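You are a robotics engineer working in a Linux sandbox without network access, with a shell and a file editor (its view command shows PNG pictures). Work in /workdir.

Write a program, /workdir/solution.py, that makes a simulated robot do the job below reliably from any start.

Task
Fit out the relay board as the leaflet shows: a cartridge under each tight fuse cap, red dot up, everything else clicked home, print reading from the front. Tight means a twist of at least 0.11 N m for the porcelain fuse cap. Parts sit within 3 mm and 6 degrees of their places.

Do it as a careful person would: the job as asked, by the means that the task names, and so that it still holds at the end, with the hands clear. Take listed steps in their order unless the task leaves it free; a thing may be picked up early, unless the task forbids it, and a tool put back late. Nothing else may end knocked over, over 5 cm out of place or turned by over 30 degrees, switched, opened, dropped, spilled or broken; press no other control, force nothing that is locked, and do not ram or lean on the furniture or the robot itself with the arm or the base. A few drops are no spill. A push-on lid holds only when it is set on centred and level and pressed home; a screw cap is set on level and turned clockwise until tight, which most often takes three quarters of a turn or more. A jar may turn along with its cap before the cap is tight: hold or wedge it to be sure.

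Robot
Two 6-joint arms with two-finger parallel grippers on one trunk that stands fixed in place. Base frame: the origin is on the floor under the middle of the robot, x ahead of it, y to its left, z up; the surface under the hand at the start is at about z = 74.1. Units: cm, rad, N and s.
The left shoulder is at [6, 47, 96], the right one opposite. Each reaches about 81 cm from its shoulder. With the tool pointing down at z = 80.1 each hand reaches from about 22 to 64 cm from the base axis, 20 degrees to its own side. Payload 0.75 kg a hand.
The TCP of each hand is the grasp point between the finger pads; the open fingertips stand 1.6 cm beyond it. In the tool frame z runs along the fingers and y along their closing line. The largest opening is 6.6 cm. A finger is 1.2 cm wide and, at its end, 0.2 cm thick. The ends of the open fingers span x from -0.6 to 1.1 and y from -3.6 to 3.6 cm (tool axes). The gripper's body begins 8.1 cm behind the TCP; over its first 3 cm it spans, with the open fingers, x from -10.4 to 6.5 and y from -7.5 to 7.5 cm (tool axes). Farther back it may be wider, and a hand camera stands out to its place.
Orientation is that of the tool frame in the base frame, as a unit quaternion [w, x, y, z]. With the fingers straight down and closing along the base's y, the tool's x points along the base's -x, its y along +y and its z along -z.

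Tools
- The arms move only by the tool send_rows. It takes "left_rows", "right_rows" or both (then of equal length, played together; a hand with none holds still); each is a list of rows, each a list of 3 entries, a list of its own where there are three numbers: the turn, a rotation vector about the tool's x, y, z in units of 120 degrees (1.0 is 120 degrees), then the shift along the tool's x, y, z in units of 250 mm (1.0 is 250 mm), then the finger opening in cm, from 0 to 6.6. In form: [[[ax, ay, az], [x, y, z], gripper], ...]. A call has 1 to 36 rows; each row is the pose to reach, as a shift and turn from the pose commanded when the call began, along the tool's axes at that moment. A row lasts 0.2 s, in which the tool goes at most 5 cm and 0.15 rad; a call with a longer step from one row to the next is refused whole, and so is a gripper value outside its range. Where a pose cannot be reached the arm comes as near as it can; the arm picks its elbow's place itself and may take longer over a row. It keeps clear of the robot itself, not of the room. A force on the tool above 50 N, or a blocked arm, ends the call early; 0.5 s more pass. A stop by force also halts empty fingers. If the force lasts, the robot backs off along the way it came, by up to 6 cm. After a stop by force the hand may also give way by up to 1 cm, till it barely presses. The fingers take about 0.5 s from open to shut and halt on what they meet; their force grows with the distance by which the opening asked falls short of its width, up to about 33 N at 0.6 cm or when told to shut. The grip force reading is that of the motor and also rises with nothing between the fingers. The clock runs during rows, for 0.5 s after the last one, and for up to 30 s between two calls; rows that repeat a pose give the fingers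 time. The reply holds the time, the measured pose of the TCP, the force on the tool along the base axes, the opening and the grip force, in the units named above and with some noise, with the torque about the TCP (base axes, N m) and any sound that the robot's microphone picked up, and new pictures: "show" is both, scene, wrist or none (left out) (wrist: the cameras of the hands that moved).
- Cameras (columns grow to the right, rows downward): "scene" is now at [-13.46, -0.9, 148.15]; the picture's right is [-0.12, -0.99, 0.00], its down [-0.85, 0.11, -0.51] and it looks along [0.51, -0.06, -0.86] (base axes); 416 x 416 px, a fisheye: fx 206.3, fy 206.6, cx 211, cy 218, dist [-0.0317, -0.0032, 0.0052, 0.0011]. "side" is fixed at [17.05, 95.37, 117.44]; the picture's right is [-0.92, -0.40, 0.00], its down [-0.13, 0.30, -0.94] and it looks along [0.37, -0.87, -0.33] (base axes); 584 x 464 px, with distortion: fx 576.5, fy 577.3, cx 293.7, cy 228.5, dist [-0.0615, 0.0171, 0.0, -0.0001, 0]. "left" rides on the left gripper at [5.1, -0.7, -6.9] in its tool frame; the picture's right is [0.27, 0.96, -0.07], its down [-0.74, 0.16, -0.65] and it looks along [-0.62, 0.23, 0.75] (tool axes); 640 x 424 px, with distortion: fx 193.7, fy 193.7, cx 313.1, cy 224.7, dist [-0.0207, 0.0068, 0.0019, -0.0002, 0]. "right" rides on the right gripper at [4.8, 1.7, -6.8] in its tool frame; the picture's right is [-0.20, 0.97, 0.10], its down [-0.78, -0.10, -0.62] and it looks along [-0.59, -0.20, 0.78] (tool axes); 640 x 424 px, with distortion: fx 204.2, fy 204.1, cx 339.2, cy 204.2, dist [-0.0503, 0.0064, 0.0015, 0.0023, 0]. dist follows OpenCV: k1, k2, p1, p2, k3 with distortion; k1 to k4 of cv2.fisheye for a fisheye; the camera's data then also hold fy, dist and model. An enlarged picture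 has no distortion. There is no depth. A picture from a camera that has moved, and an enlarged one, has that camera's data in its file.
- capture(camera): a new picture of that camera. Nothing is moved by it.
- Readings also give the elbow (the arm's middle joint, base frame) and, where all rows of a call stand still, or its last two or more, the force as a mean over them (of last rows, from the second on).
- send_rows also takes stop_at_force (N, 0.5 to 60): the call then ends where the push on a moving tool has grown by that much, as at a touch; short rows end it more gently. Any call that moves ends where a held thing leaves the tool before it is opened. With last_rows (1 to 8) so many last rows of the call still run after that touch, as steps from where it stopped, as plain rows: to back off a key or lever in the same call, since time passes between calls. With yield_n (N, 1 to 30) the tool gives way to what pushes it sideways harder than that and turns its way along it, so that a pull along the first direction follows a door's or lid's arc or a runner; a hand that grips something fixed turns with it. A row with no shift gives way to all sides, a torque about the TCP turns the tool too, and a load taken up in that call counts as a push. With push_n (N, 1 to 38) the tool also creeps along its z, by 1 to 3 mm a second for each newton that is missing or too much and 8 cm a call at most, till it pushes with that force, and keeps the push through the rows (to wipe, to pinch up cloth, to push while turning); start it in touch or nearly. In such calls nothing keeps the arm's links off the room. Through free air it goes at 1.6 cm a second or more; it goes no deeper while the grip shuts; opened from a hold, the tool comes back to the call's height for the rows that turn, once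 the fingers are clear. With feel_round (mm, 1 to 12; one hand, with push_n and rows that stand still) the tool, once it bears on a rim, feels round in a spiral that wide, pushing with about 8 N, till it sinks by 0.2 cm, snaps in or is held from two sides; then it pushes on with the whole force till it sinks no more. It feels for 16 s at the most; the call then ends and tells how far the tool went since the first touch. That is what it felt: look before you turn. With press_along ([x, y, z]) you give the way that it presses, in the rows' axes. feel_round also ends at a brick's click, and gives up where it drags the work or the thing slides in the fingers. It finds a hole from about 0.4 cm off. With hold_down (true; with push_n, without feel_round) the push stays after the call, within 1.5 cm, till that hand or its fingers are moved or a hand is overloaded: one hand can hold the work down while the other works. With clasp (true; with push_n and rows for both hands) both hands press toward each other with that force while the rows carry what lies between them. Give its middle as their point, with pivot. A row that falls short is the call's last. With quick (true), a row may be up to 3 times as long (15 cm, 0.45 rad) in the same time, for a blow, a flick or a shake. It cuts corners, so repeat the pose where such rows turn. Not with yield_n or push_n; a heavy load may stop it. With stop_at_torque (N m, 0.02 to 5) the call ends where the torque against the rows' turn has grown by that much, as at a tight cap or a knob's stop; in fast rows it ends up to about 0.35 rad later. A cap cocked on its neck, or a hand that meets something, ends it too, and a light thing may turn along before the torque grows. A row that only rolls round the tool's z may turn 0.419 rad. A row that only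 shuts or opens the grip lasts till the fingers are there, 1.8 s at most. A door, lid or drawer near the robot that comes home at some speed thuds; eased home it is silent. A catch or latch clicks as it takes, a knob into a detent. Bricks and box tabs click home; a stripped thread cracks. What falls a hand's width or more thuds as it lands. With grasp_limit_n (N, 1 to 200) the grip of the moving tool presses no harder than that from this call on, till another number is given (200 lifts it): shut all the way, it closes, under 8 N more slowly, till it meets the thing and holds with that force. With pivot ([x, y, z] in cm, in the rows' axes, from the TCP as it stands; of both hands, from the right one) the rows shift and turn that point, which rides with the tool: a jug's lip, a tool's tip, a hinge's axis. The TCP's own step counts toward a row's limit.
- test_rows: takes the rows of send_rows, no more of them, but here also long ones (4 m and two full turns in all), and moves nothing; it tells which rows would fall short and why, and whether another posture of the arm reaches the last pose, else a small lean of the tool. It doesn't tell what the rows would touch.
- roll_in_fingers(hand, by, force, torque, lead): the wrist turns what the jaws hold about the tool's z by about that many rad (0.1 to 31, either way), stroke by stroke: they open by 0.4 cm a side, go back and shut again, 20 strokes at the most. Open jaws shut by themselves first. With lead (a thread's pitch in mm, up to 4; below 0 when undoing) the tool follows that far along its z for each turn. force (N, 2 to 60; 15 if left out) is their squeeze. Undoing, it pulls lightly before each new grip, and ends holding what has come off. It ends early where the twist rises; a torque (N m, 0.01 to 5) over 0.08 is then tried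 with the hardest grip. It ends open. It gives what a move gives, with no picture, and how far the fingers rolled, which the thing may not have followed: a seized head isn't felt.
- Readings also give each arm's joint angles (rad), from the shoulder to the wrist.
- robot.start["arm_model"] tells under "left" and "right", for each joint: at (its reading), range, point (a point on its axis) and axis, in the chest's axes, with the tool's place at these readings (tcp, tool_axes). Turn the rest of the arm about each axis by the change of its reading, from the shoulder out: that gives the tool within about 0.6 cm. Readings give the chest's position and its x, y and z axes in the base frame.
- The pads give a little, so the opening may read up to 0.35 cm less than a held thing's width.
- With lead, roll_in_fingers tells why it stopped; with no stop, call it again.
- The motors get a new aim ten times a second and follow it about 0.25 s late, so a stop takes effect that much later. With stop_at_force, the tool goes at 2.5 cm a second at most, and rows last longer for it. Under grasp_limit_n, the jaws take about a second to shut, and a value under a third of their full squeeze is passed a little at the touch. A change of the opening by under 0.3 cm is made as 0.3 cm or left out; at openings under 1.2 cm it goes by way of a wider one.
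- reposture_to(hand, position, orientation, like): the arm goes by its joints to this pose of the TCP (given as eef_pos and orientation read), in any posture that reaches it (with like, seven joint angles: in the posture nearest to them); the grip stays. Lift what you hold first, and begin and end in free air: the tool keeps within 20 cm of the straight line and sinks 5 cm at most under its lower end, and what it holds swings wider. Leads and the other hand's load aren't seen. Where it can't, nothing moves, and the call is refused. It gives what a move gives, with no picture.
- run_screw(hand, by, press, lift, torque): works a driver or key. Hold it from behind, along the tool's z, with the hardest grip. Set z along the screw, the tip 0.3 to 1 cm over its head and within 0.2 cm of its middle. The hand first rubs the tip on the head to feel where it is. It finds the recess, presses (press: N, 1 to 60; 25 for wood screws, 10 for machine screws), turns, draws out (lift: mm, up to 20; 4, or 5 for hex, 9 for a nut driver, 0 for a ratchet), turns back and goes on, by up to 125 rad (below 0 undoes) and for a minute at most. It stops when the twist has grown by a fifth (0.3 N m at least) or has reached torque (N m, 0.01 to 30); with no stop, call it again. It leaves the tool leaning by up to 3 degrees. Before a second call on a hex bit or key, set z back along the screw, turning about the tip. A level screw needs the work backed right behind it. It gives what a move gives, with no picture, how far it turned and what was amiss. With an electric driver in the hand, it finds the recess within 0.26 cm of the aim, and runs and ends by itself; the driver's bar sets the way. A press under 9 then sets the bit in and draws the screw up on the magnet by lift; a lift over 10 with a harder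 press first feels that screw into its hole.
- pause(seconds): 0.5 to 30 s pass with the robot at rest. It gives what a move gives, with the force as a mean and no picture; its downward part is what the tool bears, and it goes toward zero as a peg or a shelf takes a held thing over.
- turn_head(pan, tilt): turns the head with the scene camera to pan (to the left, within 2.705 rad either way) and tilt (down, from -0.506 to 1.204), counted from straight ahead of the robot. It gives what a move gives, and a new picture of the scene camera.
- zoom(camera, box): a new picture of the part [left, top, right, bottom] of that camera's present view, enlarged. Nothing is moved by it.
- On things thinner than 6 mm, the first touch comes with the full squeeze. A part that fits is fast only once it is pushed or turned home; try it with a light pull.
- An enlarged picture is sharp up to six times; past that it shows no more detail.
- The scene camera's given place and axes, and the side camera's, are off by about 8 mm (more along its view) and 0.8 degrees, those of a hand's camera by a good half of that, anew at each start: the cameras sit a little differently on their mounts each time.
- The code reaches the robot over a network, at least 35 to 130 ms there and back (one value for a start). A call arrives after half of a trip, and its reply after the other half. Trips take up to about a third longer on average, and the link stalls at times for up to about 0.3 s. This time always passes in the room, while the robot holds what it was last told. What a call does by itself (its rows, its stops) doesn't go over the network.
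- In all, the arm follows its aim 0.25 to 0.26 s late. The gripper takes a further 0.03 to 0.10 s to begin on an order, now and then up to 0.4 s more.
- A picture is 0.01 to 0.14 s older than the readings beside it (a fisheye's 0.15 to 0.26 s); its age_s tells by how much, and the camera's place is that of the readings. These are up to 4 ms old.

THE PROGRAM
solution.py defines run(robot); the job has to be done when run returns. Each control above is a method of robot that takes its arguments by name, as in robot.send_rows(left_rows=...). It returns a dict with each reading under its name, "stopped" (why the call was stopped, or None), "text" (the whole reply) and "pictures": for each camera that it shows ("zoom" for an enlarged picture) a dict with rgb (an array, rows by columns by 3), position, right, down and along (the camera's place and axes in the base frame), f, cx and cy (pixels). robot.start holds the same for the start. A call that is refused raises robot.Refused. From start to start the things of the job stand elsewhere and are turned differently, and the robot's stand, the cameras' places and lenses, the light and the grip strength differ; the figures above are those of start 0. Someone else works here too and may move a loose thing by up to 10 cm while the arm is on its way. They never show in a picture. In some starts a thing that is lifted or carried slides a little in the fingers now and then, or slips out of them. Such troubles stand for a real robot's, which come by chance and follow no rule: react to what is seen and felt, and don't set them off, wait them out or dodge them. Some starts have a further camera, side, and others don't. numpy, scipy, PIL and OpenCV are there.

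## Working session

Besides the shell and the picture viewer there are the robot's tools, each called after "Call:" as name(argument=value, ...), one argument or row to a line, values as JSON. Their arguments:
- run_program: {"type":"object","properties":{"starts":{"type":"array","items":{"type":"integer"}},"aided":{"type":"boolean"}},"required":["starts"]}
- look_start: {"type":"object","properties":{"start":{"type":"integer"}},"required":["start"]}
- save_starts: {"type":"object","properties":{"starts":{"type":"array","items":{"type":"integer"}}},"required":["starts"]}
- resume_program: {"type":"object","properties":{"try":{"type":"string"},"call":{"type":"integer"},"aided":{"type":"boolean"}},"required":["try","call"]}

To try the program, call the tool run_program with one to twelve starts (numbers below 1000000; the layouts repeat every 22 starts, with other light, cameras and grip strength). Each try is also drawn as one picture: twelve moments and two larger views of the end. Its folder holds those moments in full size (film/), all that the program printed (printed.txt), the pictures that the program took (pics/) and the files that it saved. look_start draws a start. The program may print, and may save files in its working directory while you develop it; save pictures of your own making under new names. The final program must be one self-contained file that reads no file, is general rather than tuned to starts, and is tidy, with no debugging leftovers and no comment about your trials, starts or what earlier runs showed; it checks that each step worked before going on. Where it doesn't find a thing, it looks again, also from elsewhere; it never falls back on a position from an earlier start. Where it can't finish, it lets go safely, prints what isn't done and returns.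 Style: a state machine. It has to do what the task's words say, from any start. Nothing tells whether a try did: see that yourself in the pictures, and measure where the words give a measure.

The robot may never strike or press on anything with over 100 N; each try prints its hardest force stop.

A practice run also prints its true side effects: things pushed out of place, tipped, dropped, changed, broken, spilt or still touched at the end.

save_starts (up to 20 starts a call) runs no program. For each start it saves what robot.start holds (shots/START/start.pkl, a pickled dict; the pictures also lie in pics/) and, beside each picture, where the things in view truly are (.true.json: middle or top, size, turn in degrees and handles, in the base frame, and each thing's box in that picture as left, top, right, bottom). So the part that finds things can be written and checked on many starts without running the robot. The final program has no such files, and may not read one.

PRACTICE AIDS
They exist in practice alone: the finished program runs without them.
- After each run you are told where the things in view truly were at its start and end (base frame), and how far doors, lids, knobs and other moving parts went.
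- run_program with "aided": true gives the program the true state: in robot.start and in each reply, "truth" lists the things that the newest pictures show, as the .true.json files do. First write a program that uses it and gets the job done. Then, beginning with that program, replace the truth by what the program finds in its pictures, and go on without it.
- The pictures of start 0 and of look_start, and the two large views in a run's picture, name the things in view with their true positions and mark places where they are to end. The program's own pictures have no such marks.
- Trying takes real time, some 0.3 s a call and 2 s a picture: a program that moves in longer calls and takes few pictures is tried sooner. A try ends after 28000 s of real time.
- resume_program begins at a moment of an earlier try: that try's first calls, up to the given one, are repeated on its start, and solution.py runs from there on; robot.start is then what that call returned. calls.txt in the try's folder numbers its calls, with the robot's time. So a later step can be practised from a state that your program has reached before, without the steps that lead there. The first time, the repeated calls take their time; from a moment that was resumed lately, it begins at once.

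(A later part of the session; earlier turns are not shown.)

Call:
run_program(
  starts=[0],
)

```text
start 0: the program ran to its end; ended at 77 s after 101 calls; force stops 0; side effects: none; picture: runs/006_start0/film.png
truly, at the start (base frame, cm): fuse cartridge middle [49.7, 31.5, 76.6], turned -73.0 degrees; fuse cartridge middle [53.9, 37.4, 76.6], turned -49.0 degrees; fuse cartridge middle [61.7, 40.8, 76.6], turned -74.0 degrees; porcelain fuse cap middle [63.2, 28.1, 76.1], turned -111.0 degrees; porcelain fuse cap middle [62.6, 36.0, 76.1], turned -44.0 degrees; porcelain fuse cap middle [71.0, 44.4, 76.1], turned 8.0 degrees; blue plug-in relay middle [34.2, 33.4, 76.1], turned 161.0 degrees; orange plug-in relay middle [34.6, 24.7, 76.1], turned 131.0 degrees; orange plug-in relay middle [48.6, 26.8, 76.1], turned -108.0 degrees; blue plug-in relay middle [35.0, 40.8, 76.1], turned 3.0 degrees; plug-in timer middle [37.0, -12.6, 77.4], turned -120.0 degrees; plug-in timer middle [42.8, -22.4, 77.4], turned -146.0 degrees; auxiliary contact block middle [46.6, -14.9, 75.9], turned -91.0 degrees; green terminal block middle [39.7, 36.3, 75.6], turned 134.0 degrees; orange terminal block middle [42.5, 25.3, 75.6], turned 172.0 degrees; duct cover middle [57.5, -16.5, 74.7], turned -71.0 degrees
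truly, at the end (base frame, cm): fuse cartridge middle [49.7, 31.5, 76.6], turned -73.0 degrees; fuse cartridge middle [53.9, 37.4, 76.6], turned -49.0 degrees; fuse cartridge middle [61.7, 40.8, 76.6], turned -74.0 degrees; porcelain fuse cap middle [63.2, 28.1, 76.1], turned -111.0 degrees; porcelain fuse cap middle [58.0, 39.0, 76.1], turned -44.0 degrees; porcelain fuse cap middle [71.0, 44.4, 76.1], turned 8.0 degrees; blue plug-in relay middle [34.2, 33.4, 76.1], turned 161.0 degrees; orange plug-in relay middle [34.6, 24.7, 76.1], turned 131.0 degrees; orange plug-in relay middle [48.6, 26.8, 76.1], turned -108.0 degrees; blue plug-in relay middle [35.0, 40.8, 76.1], turned 3.0 degrees; plug-in timer middle [37.0, -12.6, 77.4], turned -120.0 degrees; plug-in timer middle [42.8, -22.4, 77.4], turned -146.0 degrees; auxiliary contact block middle [46.6, -14.9, 75.9], turned -91.0 degrees; green terminal block middle [39.7, 36.3, 75.6], turned 134.0 degrees; orange terminal block middle [42.5, 25.3, 75.6], turned 172.0 degrees; duct cover middle [57.5, -16.5, 74.7], turned -71.0 degrees
far [56, 13, 90] 60.16215270126265
far [55, -4, 92] 59.6206241574476
71.88969779014587
```

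```bash
cd /workdir; ls runs/006_start0/pics/*.png | xargs -n1 basename | tr '\n' ' '; P=runs/006_start0/pics; python3 tmp/mont.py tmp/m.png 3 1.0 $(ls $P/*zoom.png | head -12)
```

```text
000_left.png 000_right.png 000_scene.png 000_side.png 002_left.png 004_zoom.png 005_zoom.png 006_zoom.png 007_left.png 008_zoom.png 009_zoom.png 010_zoom.png 011_zoom.png 012_zoom.png 013_left.png 014_zoom.png 015_zoom.png 016_zoom.png 017_left.png 019_zoom.png 020_zoom.png 021_zoom.png 022_left.png 023_zoom.png 024_zoom.png 025_zoom.png 026_left.png 028_zoom.png 029_zoom.png 030_zoom.png 031_left.png 032_zoom.png 033_zoom.png 034_zoom.png 035_left.png 037_zoom.png 038_zoom.png 039_zoom.png 040_zoom.png 041_left.png 042_zoom.png 043_zoom.png 044_zoom.png 045_zoom.png 046_left.png 048_zoom.png 049_zoom.png 050_zoom.png 051_zoom.png 052_left.png 053_zoom.png 054_zoom.png 055_zoom.png 056_left.png 058_zoom.png 059_zoom.png 060_zoom.png 061_left.png 062_zoom.png 063_zoom.png 064_zoom.png 065_left.png 066_zoom.png 067_zoom.png 068_zoom.png 069_left.png 071_zoom.png 072_zoom.png 073_zoom.png 078_right.png 080_zoom.png 081_zoom.png 082_zoom.png 083_right.png 084_zoom.png 085_zoom.png 086_zoom.png 087_right.png 088_zoom.png 089_zoom.png 090_zoom.png 091_right.png 093_zoom.png 094_zoom.png 095_zoom.png 096_right.png 097_zoom.png 098_zoom.png 099_zoom.png 100_right.png 102_zoom.png 103_zoom.png 104_zoom.png 105_right.png 106_zoom.png 107_zoom.png 108_zoom.png 109_right.png 111_zoom.png 112_zoom.png 113_zoom.png 
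```

View /workdir/tmp/m.png

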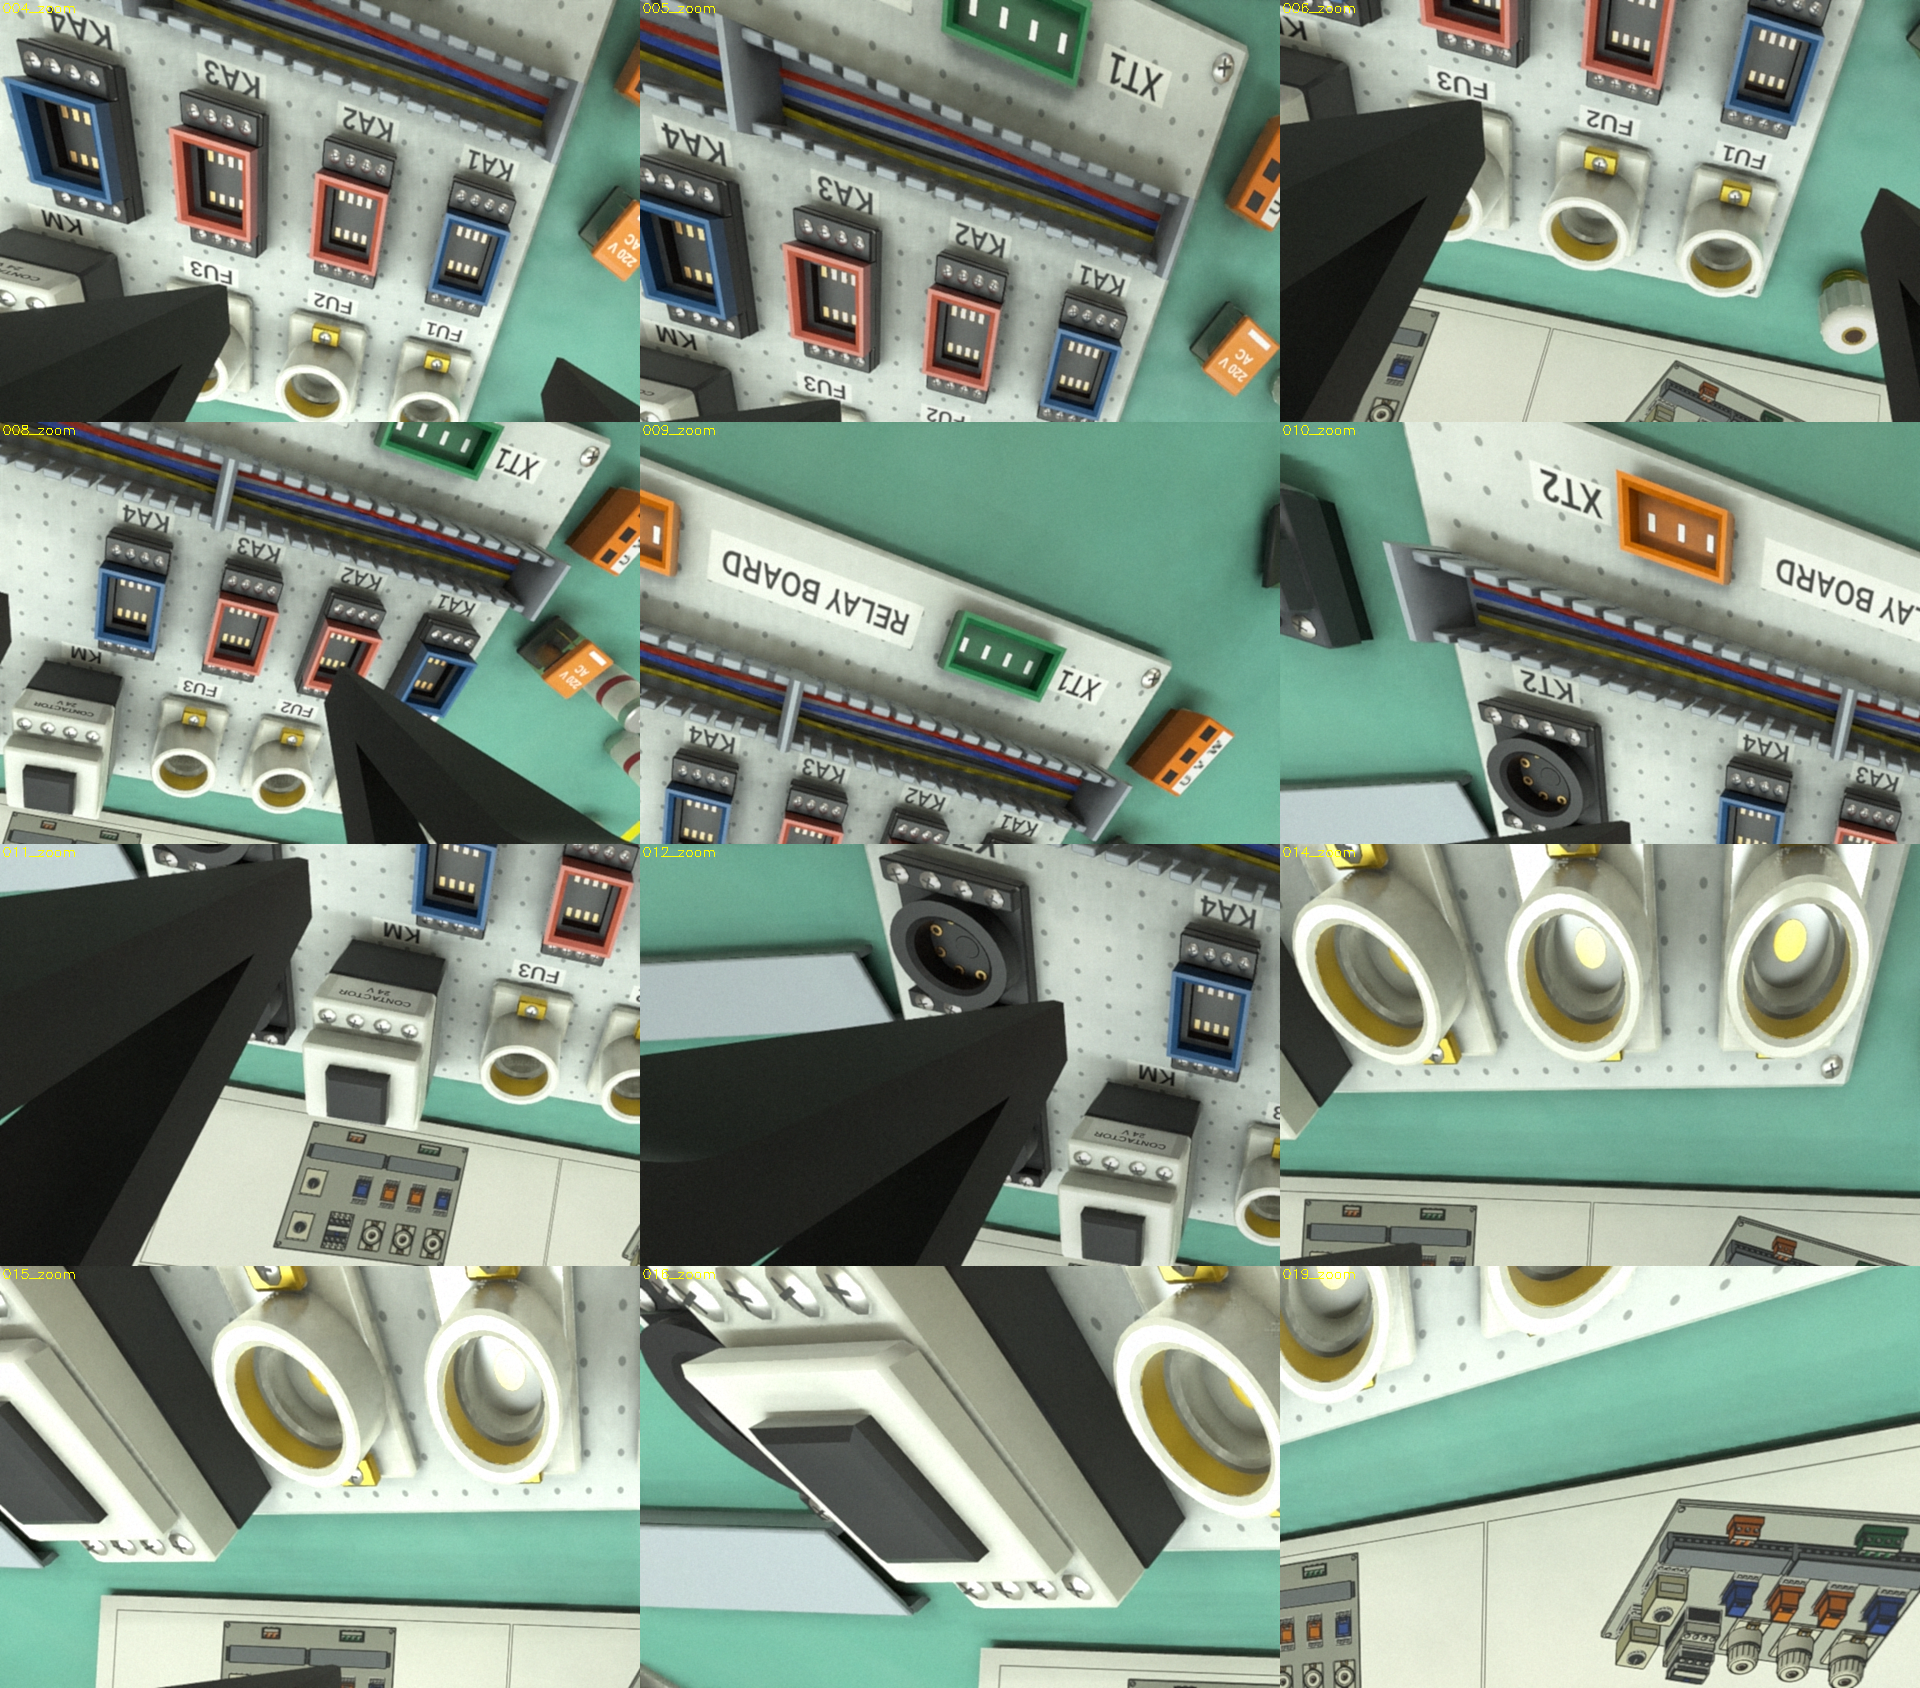

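```bash
cd /workdir; P=runs/006_start0/pics; python3 tmp/mont.py tmp/m.png 3 1.0 $P/{043,049,053,058,063,067,080,084,093,097,099,106}_zoom.png
```

```text
(no output)
```

View /workdir/tmp/m.png

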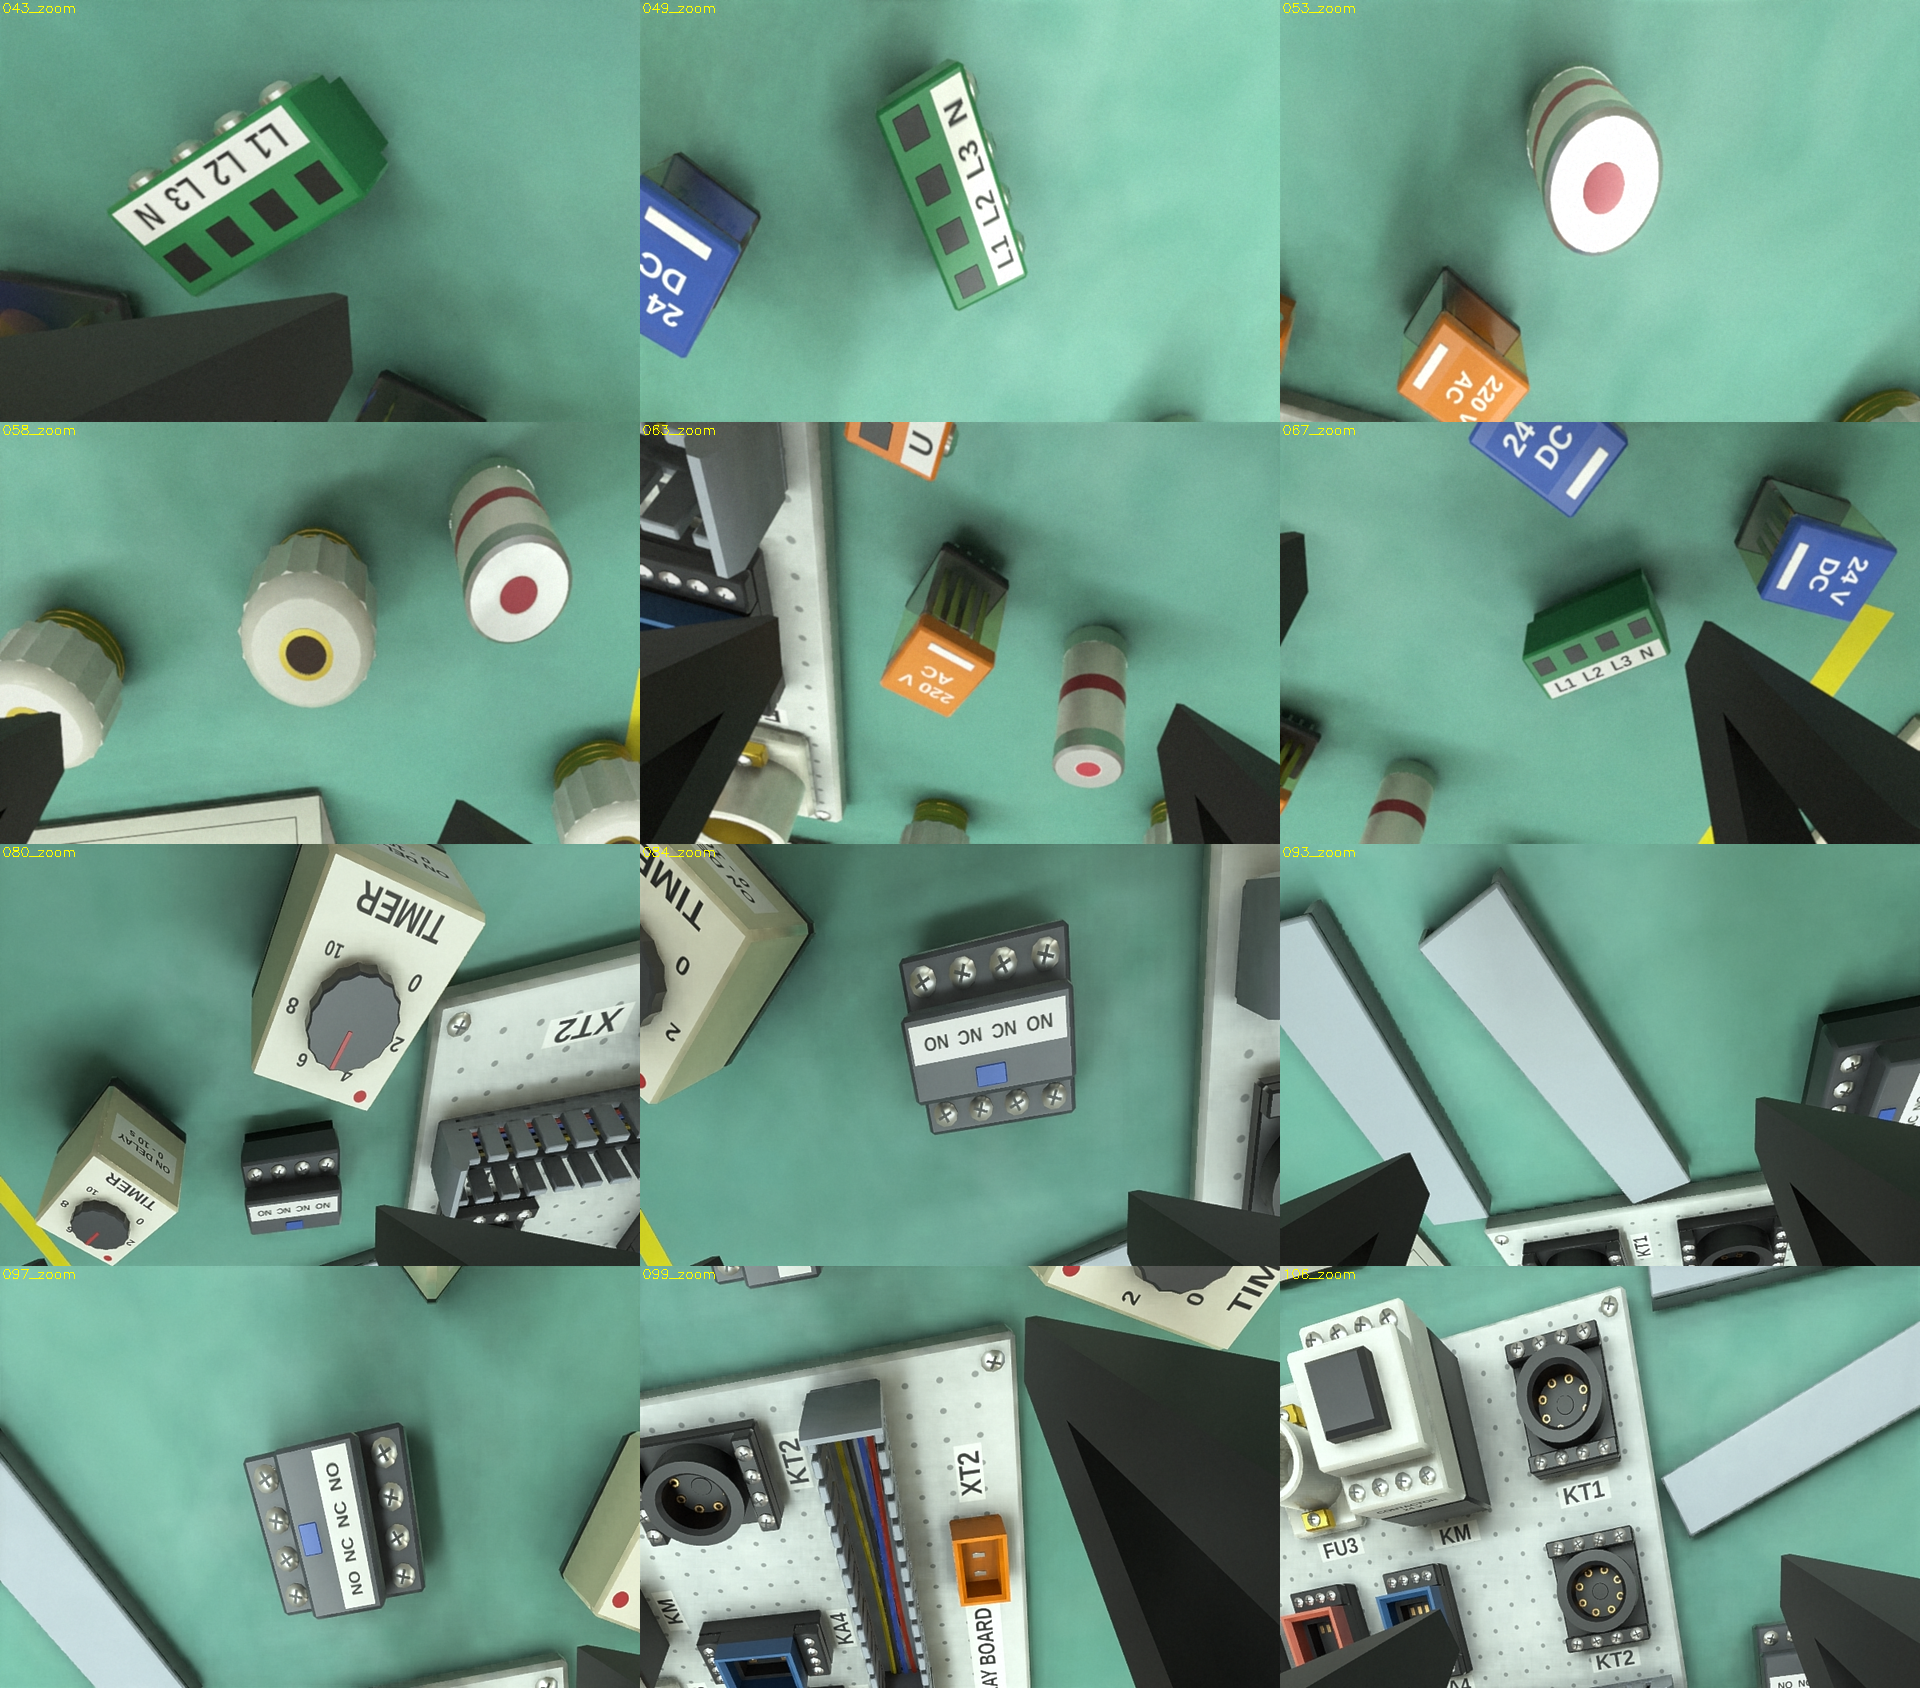

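```bash
cd /workdir
cat > dev/util.py <<'E'
import json,cv2,numpy as np,glob,pickle
from scipy.spatial.transform import Rotation as Rot
def load(f):
    c=json.load(open(f[:-4]+'.json'))
    c={k:(np.array(v) if isinstance(v,list) else v) for k,v in c.items()}
    c['rgb']=cv2.imread(f)[...,::-1].copy();c['file']=f
    return c
def Tcam(c):
    T=np.eye(4);T[:3,:3]=Rot.from_matrix(np.stack([c['right'],c['down'],c['along']],1)).as_matrix();T[:3,3]=c['position'];return T
def Tz(x,y,z,yaw):
    T=np.eye(4);T[:3,:3]=Rot.from_euler('z',yaw,degrees=True).as_matrix();T[:3,3]=x,y,z;return T
def pj(c,T,P):
    X=np.atleast_2d(P)@T[:3,:3].T+T[:3,3]
    K=np.array([[c['f'],0,c['cx']],[0,c.get('fy',c['f']),c['cy']],[0,0,1]])
    x=X[:,:2]/np.maximum(X[:,2:],1e-3)
    if 'dist' in c:
        k1,k2,p1,p2,_=c['dist'];r2=(x**2).sum(1);a,b=x.T
        x=x*(1+k1*r2+k2*r2*r2)[:,None]+np.stack([2*p1*a*b+p2*(r2+2*a*a),p1*(r2+2*b*b)+2*p2*a*b],1)
    return x*[K[0,0],K[1,1]]+K[:2,2]
def ortho(c,T,x0,x1,y0,y1,z,res):
    X,Y=np.meshgrid(np.arange(x0,x1,res),np.arange(y1,y0,-res))
    uv=pj(c,T,np.stack([X.ravel(),Y.ravel(),X.ravel()*0+z],1)).astype(np.float32).reshape(*X.shape,2)
    return cv2.remap(c['rgb'],uv,None,cv2.INTER_CUBIC)
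inv=np.linalg.inv
E
cat > tmp/a.py <<'E'
import sys;sys.path.insert(0,'dev')
from util import *
c=load('runs/004_start0/pics/006_zoom.png');T=Tcam(c)
for uv in [(927-876,1108-693),(1361-876,1122-693),(1347-876,878-693),(985-876,868-693)]:
    d=T[:3,:3]@[(uv[0]/1.5-c['cx'])/c['f'],(uv[1]/1.5-c['cy'])/c['f'],1];print(T[:3,3]+d*(74.9-T[2,3])/d[2])
B=Tz(49,5,74.9,-90)
ims=[]
for n in ['002_left','007_left','008_zoom','109_right']:
    c=load(f'runs/006_start0/pics/{n}.png');ims.append(ortho(c,inv(Tcam(c))@B,-20,20,-15,15,0,0.05))
cv2.imwrite('tmp/m.png',np.vstack([np.hstack(ims[:2]),np.hstack(ims[2:])])[...,::-1])
E
python3 tmp/a.py
```

```text
[39.0588923  22.71832555 74.9       ]
[39.48415495 -9.07123893 74.9       ]
[64.6252353  -9.07486629 74.9       ]
[64.23849529 22.91041869 74.9       ]
```

View /workdir/tmp/m.png

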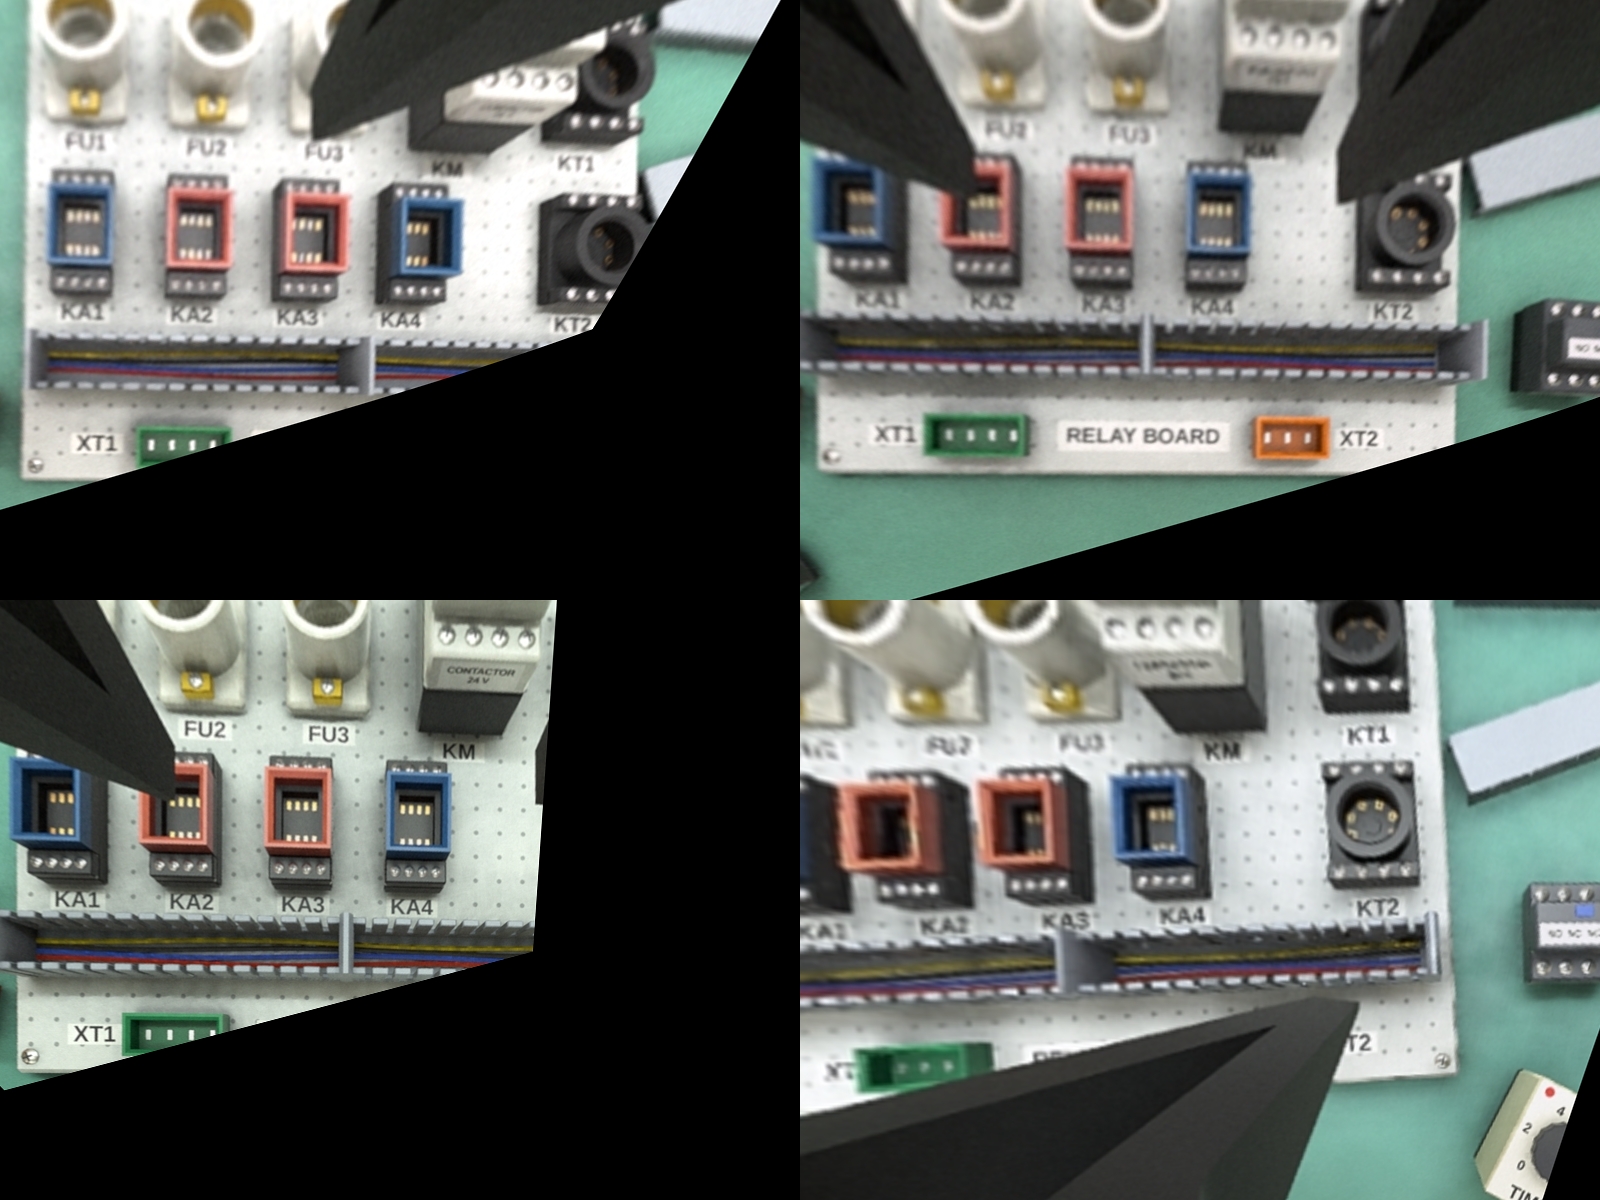

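```bash
mkdir -p /workdir/src; cd /workdir; cat > src/a_geometry.py <<'E'
import itertools

import cv2
import numpy as np
from scipy.spatial.transform import Rotation

cv2.setNumThreads(1)


# --------------------------------------------------------------------------- geometry
# Poses are 4 x 4 matrices, lengths are in cm and angles in rad.

DEG = np.pi / 180
inv = np.linalg.inv
norm = np.linalg.norm


def pose(shift=(0, 0, 0), turn=(0, 0, 0)):
    """The pose with this origin and rotation vector."""
    result = np.eye(4)
    result[:3, :3] = cv2.Rodrigues(np.array(turn, float))[0]
    result[:3, 3] = shift
    return result


def shift(x=0.0, y=0.0, z=0.0):
    return pose((x, y, z))


def turn(x=0.0, y=0.0, z=0.0):
    return pose(turn=(x, y, z))


def to_vector(matrix):
    """A pose as six numbers: origin, then rotation vector."""
    return np.r_[matrix[:3, 3], Rotation.from_matrix(matrix[:3, :3]).as_rotvec()]


def from_vector(vector):
    return pose(vector[:3], vector[3:])


def apply(matrix, points):
    return np.asarray(points, float) @ matrix[:3, :3].T + matrix[:3, 3]


def unit(vectors):
    return vectors / np.maximum(norm(vectors, axis=-1, keepdims=True), 1e-9)


def wrap(angle):
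    return (angle + np.pi) % (2 * np.pi) - np.pi


def yaw_of(matrix):
    return np.arctan2(matrix[1, 0] - matrix[0, 1], matrix[0, 0] + matrix[1, 1])


def lean_of(matrix):
    return np.arccos(np.clip(matrix[2, 2], -1, 1))


def spread(shifts, turns, about=np.eye(4)):
    """Covariance of a pose that is uncertain by these cm and degrees along the axes of `about`."""
    axes, origin = about[:3, :3], about[:3, 3]
    carry = np.zeros((6, 6))
    carry[:3, :3] = carry[3:, 3:] = axes
    carry[:3, 3:] = np.cross(origin, axes.T).T
    sigma = np.r_[np.broadcast_to(shifts, 3), np.broadcast_to(turns, 3) * DEG]
    return carry @ np.diag(sigma ** 2) @ carry.T
E
cat > src/b_shapes.py <<'E'


# --------------------------------------------------------------------------- shapes

def rect(width, depth, z):
    return np.array([[-1, -1, 0], [1, -1, 0], [1, 1, 0], [-1, 1, 0]]) * [width / 2, depth / 2, 0] + [0, 0, z]


def disc(radius, z, corners=24):
    angle = np.arange(corners) * 2 * np.pi / corners
    radius = radius / (1 - (np.pi / corners) ** 2 / 3)
    return np.c_[radius * np.cos(angle), radius * np.sin(angle), np.full(corners, z)]


class Shape:
    """A thing's looks: flat coloured faces and the edges between them."""

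    def __init__(self):
        self.points, self.faces, self.colours = [], [], []

    def loft(self, rings, colours, at=(0, 0)):
        """Skins a stack of rings and closes the last one; `at` is an x, y offset or a pose."""
        place = at if np.ndim(at) == 2 else shift(*at)
        colours = np.broadcast_to(colours, (len(rings), 3))
        first, count = len(self.points), len(rings[0])
        self.points += list(apply(place, np.concatenate(rings)))
        for level, colour in enumerate(colours[:-1]):
            low = first + level * count
            for i in range(count):
                j = (i + 1) % count
                self.faces.append([low + i, low + j, low + count + j, low + count + i])
                self.colours.append(colour)
        self.faces.append(list(range(len(self.points) - count, len(self.points))))
        self.colours.append(colours[-1])

    def box(self, width, depth, low, high, colour, at=(0, 0), bevel=0.0):
        rings = [rect(width, depth, low), rect(width, depth, high - bevel)]
        if bevel:
            rings.append(rect(width - 2 * bevel, depth - 2 * bevel, high))
        self.loft(rings, colour, at)

    def finish(self, scale=1.0):
        self.points = np.array(self.points) * scale
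        self.colours = np.array(self.colours, np.float32)
        self.anchors = np.array([face[0] for face in self.faces])
        a, b, c = (self.points[[face[k * len(face) // 3] for face in self.faces]] for k in range(3))
        self.normals = unit(np.cross(b - a, c - a))
        sides = {}
        for index, face in enumerate(self.faces):
            for edge in zip(face, face[1:] + face[:1]):
                sides.setdefault(tuple(sorted(edge)), []).append(index)
        self.edges = np.array(list(sides))
        self.sides = np.array([(pair[0], pair[-1]) for pair in sides.values()])
        left, right = self.sides.T
        self.marked = ((left == right) | ((self.normals[left] * self.normals[right]).sum(1) < 0.85)
                       | (self.colours[left] != self.colours[right]).any(1))
        self.corners = np.concatenate(self.faces)
        self.starts = np.cumsum([0] + [len(face) for face in self.faces[:-1]])
        return self
E
cat > src/d_vision.py <<'E'


# --------------------------------------------------------------------------- pictures

NEAR = 1.5
OPPONENT = np.array([[1 / 3, 1 / 3, 1 / 3], [1, -1, 0], [0.5, 0.5, -1]], np.float32)


class View:
    """A picture without distortion, and the camera's pose as the robot gives it."""

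    def __init__(self, rgb, focal, centre, given):
        self.rgb, self.focal, self.centre, self.given = rgb.astype(np.float32), focal, np.array(centre), given
        self.size = np.array(rgb.shape[1::-1])

    @classmethod
    def of(cls, picture):
        rgb, focal, centre = np.asarray(picture["rgb"]), picture["f"], (picture["cx"], picture["cy"])
        if picture.get("model") == "radial":
            ideal = np.array([[focal, 0, centre[0]], [0, focal, centre[1]], [0, 0, 1]])
            maps = cv2.initUndistortRectifyMap(lens_matrix(picture), np.array(picture["dist"], float), None, ideal,
                                               rgb.shape[1::-1], cv2.CV_32FC1)
            rgb = cv2.remap(rgb, *maps, cv2.INTER_CUBIC, borderMode=cv2.BORDER_REPLICATE)
        return cls(rgb, focal, np.array(centre) - PIXEL_ORIGIN, camera_pose(picture))

    def project(self, points):
        return points[..., :2] / np.maximum(points[..., 2:], 1e-3) * self.focal + self.centre

    def rays(self, pixels):
        flat = (np.asarray(pixels) - self.centre) / self.focal
        return np.concatenate([flat, np.ones_like(flat[..., :1])], -1)

    def inside(self, pixels, margin=0):
        return ((pixels >= margin) & (pixels <= self.size - 1 - margin)).all(-1)

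    def reduced(self, factor):
        width, height = self.size // factor
        rgb = cv2.resize(self.rgb[:height * factor, :width * factor], (width, height), interpolation=cv2.INTER_AREA)
        return View(rgb, self.focal / factor, (self.centre + 0.5) / factor - 0.5, self.given)

    def mat_colour(self):
        pixels = self.rgb[::4, ::4].reshape(-1, 3)
        green = pixels[(pixels[:, 1] > 1.2 * pixels[:, 0]) & (pixels[:, 1] > 0.9 * pixels[:, 2]) & (pixels[:, 1] > 60)]
        return np.median(green, 0) if len(green) > 0.05 * len(pixels) else np.array(MAT, np.float32)


PIXEL_ORIGIN = 0.5


def camera_pose(picture):
    axes = np.stack([picture["right"], picture["down"], picture["along"]], 1)
    return pose(picture["position"], Rotation.from_matrix(axes).as_rotvec())


def lens_matrix(picture):
    return np.array([[picture["f"], 0, picture["cx"]], [0, picture.get("fy", picture["f"]), picture["cy"]], [0, 0, 1]])


def sample(image, pixels):
    return cv2.remap(image, pixels.astype(np.float32), None, cv2.INTER_LINEAR, borderMode=cv2.BORDER_REPLICATE)


def clip_near(polygon):
    """The part of a polygon that lies in front of the camera."""
    kept = []
    for a, b in zip(polygon, np.roll(polygon, -1, 0)):
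        if a[2] >= NEAR:
            kept.append(a)
        if (a[2] >= NEAR) != (b[2] >= NEAR):
            kept.append(a + (b - a) * (NEAR - a[2]) / (b[2] - a[2]))
    return np.array(kept)


class Drawing:
    """What a view should show of some shapes: colour, nearness (1 / depth) and the owner of each pixel."""

    def __init__(self, view, things):
        width, height = view.size
        self.nearness = np.zeros((height, width), np.float32)
        faces = np.zeros((height, width), np.int32)
        palette, owners = [view.mat_colour()[None]], [-1]
        across = ((np.arange(width) - view.centre[0]) / view.focal).astype(np.float32)
        down = ((np.arange(height) - view.centre[1]) / view.focal).astype(np.float32)[:, None]
        for owner, (shape, place) in enumerate(things):
            points = apply(place, shape.points)
            normals = shape.normals @ place[:3, :3].T
            offsets = (normals * points[shape.anchors]).sum(1)
            pixels = view.project(points)
            low = np.minimum.reduceat(np.c_[pixels, points[:, 2]][shape.corners], shape.starts)
            high = np.maximum.reduceat(np.c_[pixels, points[:, 2]][shape.corners], shape.starts)
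            shown = ((offsets < -1e-3) & (high[:, 2] > NEAR) & (high[:, :2] > 0).all(1)
                     & (low[:, :2] < view.size - 1).all(1))
            boxes = np.c_[np.clip(low[:, :2], 0, view.size), np.clip(high[:, :2] + 2, 0, view.size)].astype(int)
            for index in np.flatnonzero(shown):
                face = shape.faces[index]
                outline = pixels[face] if low[index, 2] >= NEAR else view.project(clip_near(points[face]))
                x0, y0, x1, y1 = boxes[index].tolist()
                cover = np.zeros((y1 - y0, x1 - x0), np.uint8)
                cv2.fillConvexPoly(cover, ((outline - (x0, y0)) * 16).astype(np.int32), 1, shift=4)
                a, b, c = (normals[index] / offsets[index]).tolist()
                nearness = np.minimum(a * across[x0:x1] + (b * down[y0:y1] + c), 1 / max(float(low[index, 2]), NEAR))
                front = (nearness > self.nearness[y0:y1, x0:x1]) & cover.view(bool)
                np.copyto(self.nearness[y0:y1, x0:x1], nearness, where=front)
                faces[y0:y1, x0:x1][front] = len(owners) + index
            light = 0.58 + 0.42 * np.clip(normals @ view.given[2, :3], -0.4, 1)
            palette.append(shape.colours * light[:, None])
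            owners += [owner] * len(shape.faces)
        self.rgb = np.concatenate(palette).astype(np.float32)[faces]
        self.owner = np.array(owners)[faces]


# --------------------------------------------------------------------------- fitting shapes to pictures

class Clues:
    """Points of a shape, a direction in the picture for each, and where along it the picture may show them."""

    def __init__(self, view, points, normals, found):
        self.view, self.points, self.normals, self.found = view, points, normals, found

    def misses(self, place):
        """Pixels from each point to its nearest candidate."""
        gaps = self.found - (self.view.project(apply(place, self.points)) * self.normals).sum(1)[:, None]
        return gaps[np.arange(len(gaps)), np.abs(gaps).argmin(1)]

    def slopes(self, place):
        """How the points move along their directions with a small change of the pose."""
        seen = apply(place, self.points)
        pull = np.c_[self.normals, -(self.normals * seen[:, :2]).sum(1) / seen[:, 2]] * (self.view.focal / seen[:, 2:])
        pull = pull @ place[:3, :3]
        return np.c_[pull, np.cross(self.points, pull)]


class Outline:
    """Points on the visible edges of a shape, with the change of colour expected across each."""

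    def __init__(self, view, shape, place, others=(), step=5.0):
        drawing = Drawing(view, [(shape, place), *others])
        points = apply(place, shape.points)
        facing = ((shape.normals @ place[:3, :3].T) * points[shape.anchors]).sum(1) < 0
        left, right = facing[shape.sides].T
        edges = np.flatnonzero((left != right) | (left & shape.marked))
        ends = points[shape.edges[edges]]
        length = norm(ends[:, 1] - ends[:, 0], axis=1) * view.focal / np.maximum(ends[:, :, 2].mean(1), 5.0)
        length = np.minimum(length, norm(np.diff(view.project(ends), axis=1)[:, 0], axis=1))
        total = np.r_[0, np.cumsum(length)]
        marks = np.arange(step / 2, total[-1], step)
        which = np.searchsorted(total, marks, side="right") - 1
        share = ((marks - total[which]) / length[which])[:, None]
        start, along = ends[which, 0], ends[which, 1] - ends[which, 0]
        spots = start + share * along
        pixels = view.project(spots)
        normals = unit(view.project(spots + 1e-3 * along) - pixels)[:, ::-1] * [1, -1]
        keep = np.flatnonzero(view.inside(pixels, 5) & (spots[:, 2] > NEAR))

        def beside(image, distance):
            column, row = np.rint(pixels[keep] + distance * normals[keep]).astype(int).T
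            return image[row, column]

        nearness = 1 / spots[keep, 2] * (1 + 1.5 / view.focal)
        unhidden = np.minimum.reduce([beside(drawing.nearness, d) for d in (-1.2, 0, 1.2)]) <= nearness
        foreign = cv2.dilate(np.where(drawing.owner > 0, drawing.nearness, 0), np.ones((7, 7)))
        contrast = (beside(drawing.rgb, 1.8) - beside(drawing.rgb, -1.8)) @ OPPONENT.T
        usable = unhidden & (beside(foreign, 0) < nearness) & (norm(contrast, axis=1) > 18)
        keep = keep[usable]
        self.view, self.contrast = view, contrast[usable]
        self.points, self.normals = apply(inv(place), spots[keep]), normals[keep]
        self.edge, self.share = edges[which[keep]], share[keep]

    def search(self, place, reach):
        """The three likeliest edges of the picture within `reach` pixels of each point."""
        if not len(self.points):
            return Clues(self.view, self.points, self.normals, np.zeros((0, 3)))
        pixels = self.view.project(apply(place, self.points))
        steps = np.arange(-reach - 2, reach + 3)
        lines = pixels[:, None] + steps[:, None] * self.normals[:, None]
        sideways = self.normals[:, None, ::-1] * [1, -1]
        profile = sum(sample(self.view.rgb, lines + k * sideways) for k in (-1.2, 0, 1.2)) @ OPPONENT.T / 3
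        change = profile[:, 2:] - profile[:, :-2]
        strength = norm(change, axis=2)
        likeness = (unit(change) * unit(self.contrast)[:, None]).sum(2)[:, 1:-1]
        before, here, after = strength[:, :-2], strength[:, 1:-1], strength[:, 2:]
        least = np.maximum(7, 0.12 * norm(self.contrast, axis=1))[:, None]
        merit = here * likeness * ((here >= before) & (here > after) & (here > least) & (likeness > 0.3))
        offset = steps[2:-2] + 0.5 * (after - before) / np.maximum(2 * here - before - after, 1e-3)
        best = np.argsort(-merit, axis=1)[:, :3]
        merit, offset = np.take_along_axis(merit, best, 1), np.take_along_axis(offset, best, 1)
        offset[merit <= 0.4 * merit[:, :1]] = 1e4
        return Clues(self.view, self.points, self.normals, offset + (pixels * self.normals).sum(1)[:, None])


def adjust(clues, place, guess, doubt, widths):
    """Robust least squares for a pose, held to `guess` by the covariance `doubt`."""
    belief = inv(doubt)
    for width in widths:
        misses = np.concatenate([c.misses(place) for c in clues])
        slopes = np.concatenate([c.slopes(place) for c in clues])
        weights = np.maximum(1 - (misses / (2.5 * width)) ** 2, 0) ** 2 / (2 * width) ** 2
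        weighted = slopes.T * weights
        step = np.linalg.solve(weighted @ slopes + belief, weighted @ misses - belief @ to_vector(inv(guess) @ place))
        place = place @ from_vector(step)
    return place


def match_patches(view, shape, place, guess, doubt, others, half, reach):
    """Brings a large shape near its pose by finding patches of its drawing in the picture."""
    drawing = Drawing(view, [(shape, place), *others])
    drawn, real = (cv2.GaussianBlur(image @ OPPONENT.T, (0, 0), 0.8) for image in (drawing.rgb, view.rgb))
    real = cv2.copyMakeBorder(real, *[reach] * 4, cv2.BORDER_REPLICATE)
    points, found = [], []
    for x, y in itertools.product(*(range(half, side - half, half) for side in view.size)):
        window = np.s_[y - half:y + half + 1, x - half:x + half + 1]
        if drawing.owner[y, x] or (drawing.owner[window] > 0).mean() > 0.25 or norm(drawn[window].std((0, 1))) < 18:
            continue
        area = real[y - half:y + half + 2 * reach + 1, x - half:x + half + 2 * reach + 1]
        _, score, _, at = cv2.minMaxLoc(cv2.matchTemplate(area, drawn[window], cv2.TM_CCOEFF_NORMED))
        if score > 0.5:
            points.append(view.rays((x, y)) / drawing.nearness[y, x])
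            found.append((x + at[0] - reach, y + at[1] - reach))
    if len(points) < 6:
        return place
    clues = Clues(view, np.repeat(apply(inv(place), points), 2, 0), np.tile(np.eye(2), (len(points), 1)),
                  np.reshape(found, (-1, 1)))
    return adjust([clues], place, guess, doubt, np.geomspace(reach, 1.0, 12))


def fit_edges(views, shape, place, guess, doubt, others=(), reaches=(10, 4)):
    """Fits a shape's edges to pictures from one viewpoint: its pose and the share of its edges that show."""
    for reach in reaches:
        outlines = [Outline(view, shape, place, others) for view in views]
        for near in (reach, max(reach // 2, 2)):
            clues = [outline.search(place, near) for outline in outlines]
            place = adjust(clues, place, guess, doubt, np.geomspace(near / 2, max(near / 6, 0.5), 5))
    misses = np.concatenate([c.misses(place) for c in clues])
    return place, (np.abs(misses) < 1.0).sum() / max(len(misses), 30)
E
cat > tmp/a.py <<'E'
import sys;sys.path.insert(0,'dev')
from util import *
B=Tz(51.85,6.87,74.9,-89.2)
c=load('runs/004_start0/pics/002_zoom.png');
im=cv2.resize(c['rgb'][40:400,20:584],None,fx=3,fy=3,interpolation=cv2.INTER_CUBIC)
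cv2.imwrite('tmp/m.png',im[...,::-1]);print(c['f'])
E
cat dev/base0.py > solution.py; cat >> solution.py <<'E'
def run(robot):
    t=time.time()
    L=Arm(robot,'left');R=Arm(robot,'right')
    sd=robot.start['pictures']['side']
    for P in ([60,19,77],[60,1,80],[51,17,76],[51,-5,77],[43,18,76],[49,29,76.5],[42,28,76],[38,-14,77],[63,32,76]): zoom_at(robot,'side',sd,P,6)
    L.go([30,20,92],tool(0),hold=3);zoom_at(robot,'side',sd,[31,20,99],2.5)
    L.go([30,20,92],tool(-80),hold=3);zoom_at(robot,'side',sd,[30,20,99],2.5)
    L.go(g=2,hold=3);zoom_at(robot,'side',sd,[30,20,94],5)
    R.go([28,-30,100],tool(0))
    for A,p in ((L,[27,8,88]),(R,[27,-30,88])):
        for g in (6.6,4.5,2.5,0.0):
            r=A.go(p,tool(0),g=g,hold=4,show='wrist');c=r['pictures'][A.h]
            zoom_at(robot,A.h,c,A.p+A.R[:,2]*0.5,2.5)
        A.go([p[0],p[1],96],g=6.6)
    R.go([28,-58,106],tool(-25))
    def view(A,p,yaw,tilt,targets):
        w=np.array(p)-20*tool(yaw,tilt)[:,2]-[6,47 if A.h=='left' else -47,96]
        if np.linalg.norm(w)>59.8: print('far',p,np.linalg.norm(w));return
        r=A.go(p,tool(yaw,tilt),hold=3,show='wrist');c=r['pictures'][A.h]
        for P,k in targets: zoom_at(robot,A.h,c,P,k)
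    FU=[60,16,77];KA=[51.5,16,76];XT=[41.2,14.4,75];KM=[60,0.5,80];KT=[51,-6,77];X2=[41.2,-.6,75];K1=[60,-6,77]
    view(L,[40,15,88],0,20,[(KA,3),(XT,3),(FU,4)])
    view(L,[56,16,88],-20,25,[(FU,2.5),(KA,2.5),(KM,3)])
    view(L,[56,8,91],-50,30,[(FU,2.5),(KM,3),(KT,3)])
    view(L,[56,22,88],-80,20,[(FU,2.5),(KA,2.5),(KM,4)])
    view(L,[45,18,87],-90,15,[(XT,2.5),(KA,2.5),([45.5,21,77],3)])
    L.go([30,35,100],tool(0));L.go([28,62,106],tool(25))
    R.go([35,-25,100],tool(0))
    view(R,[50,-5,88],0,15,[(KT,2.5),(KM,3),(K1,3.5)])
    view(R,[56,-5,91],50,30,[(KT,2.5),(KM,3),(K1,3)])
    view(R,[50,-8,88],85,20,[(KT,2.5),(KM,3),(X2,4),([45.5,-8,77],3)])
    view(R,[38,0,88],0,20,[(X2,3),(KT,3),([45.5,7,77],3)])
    pickle.dump(LOG,open('log.pkl','wb'))
E
```

```text
(no output)
```

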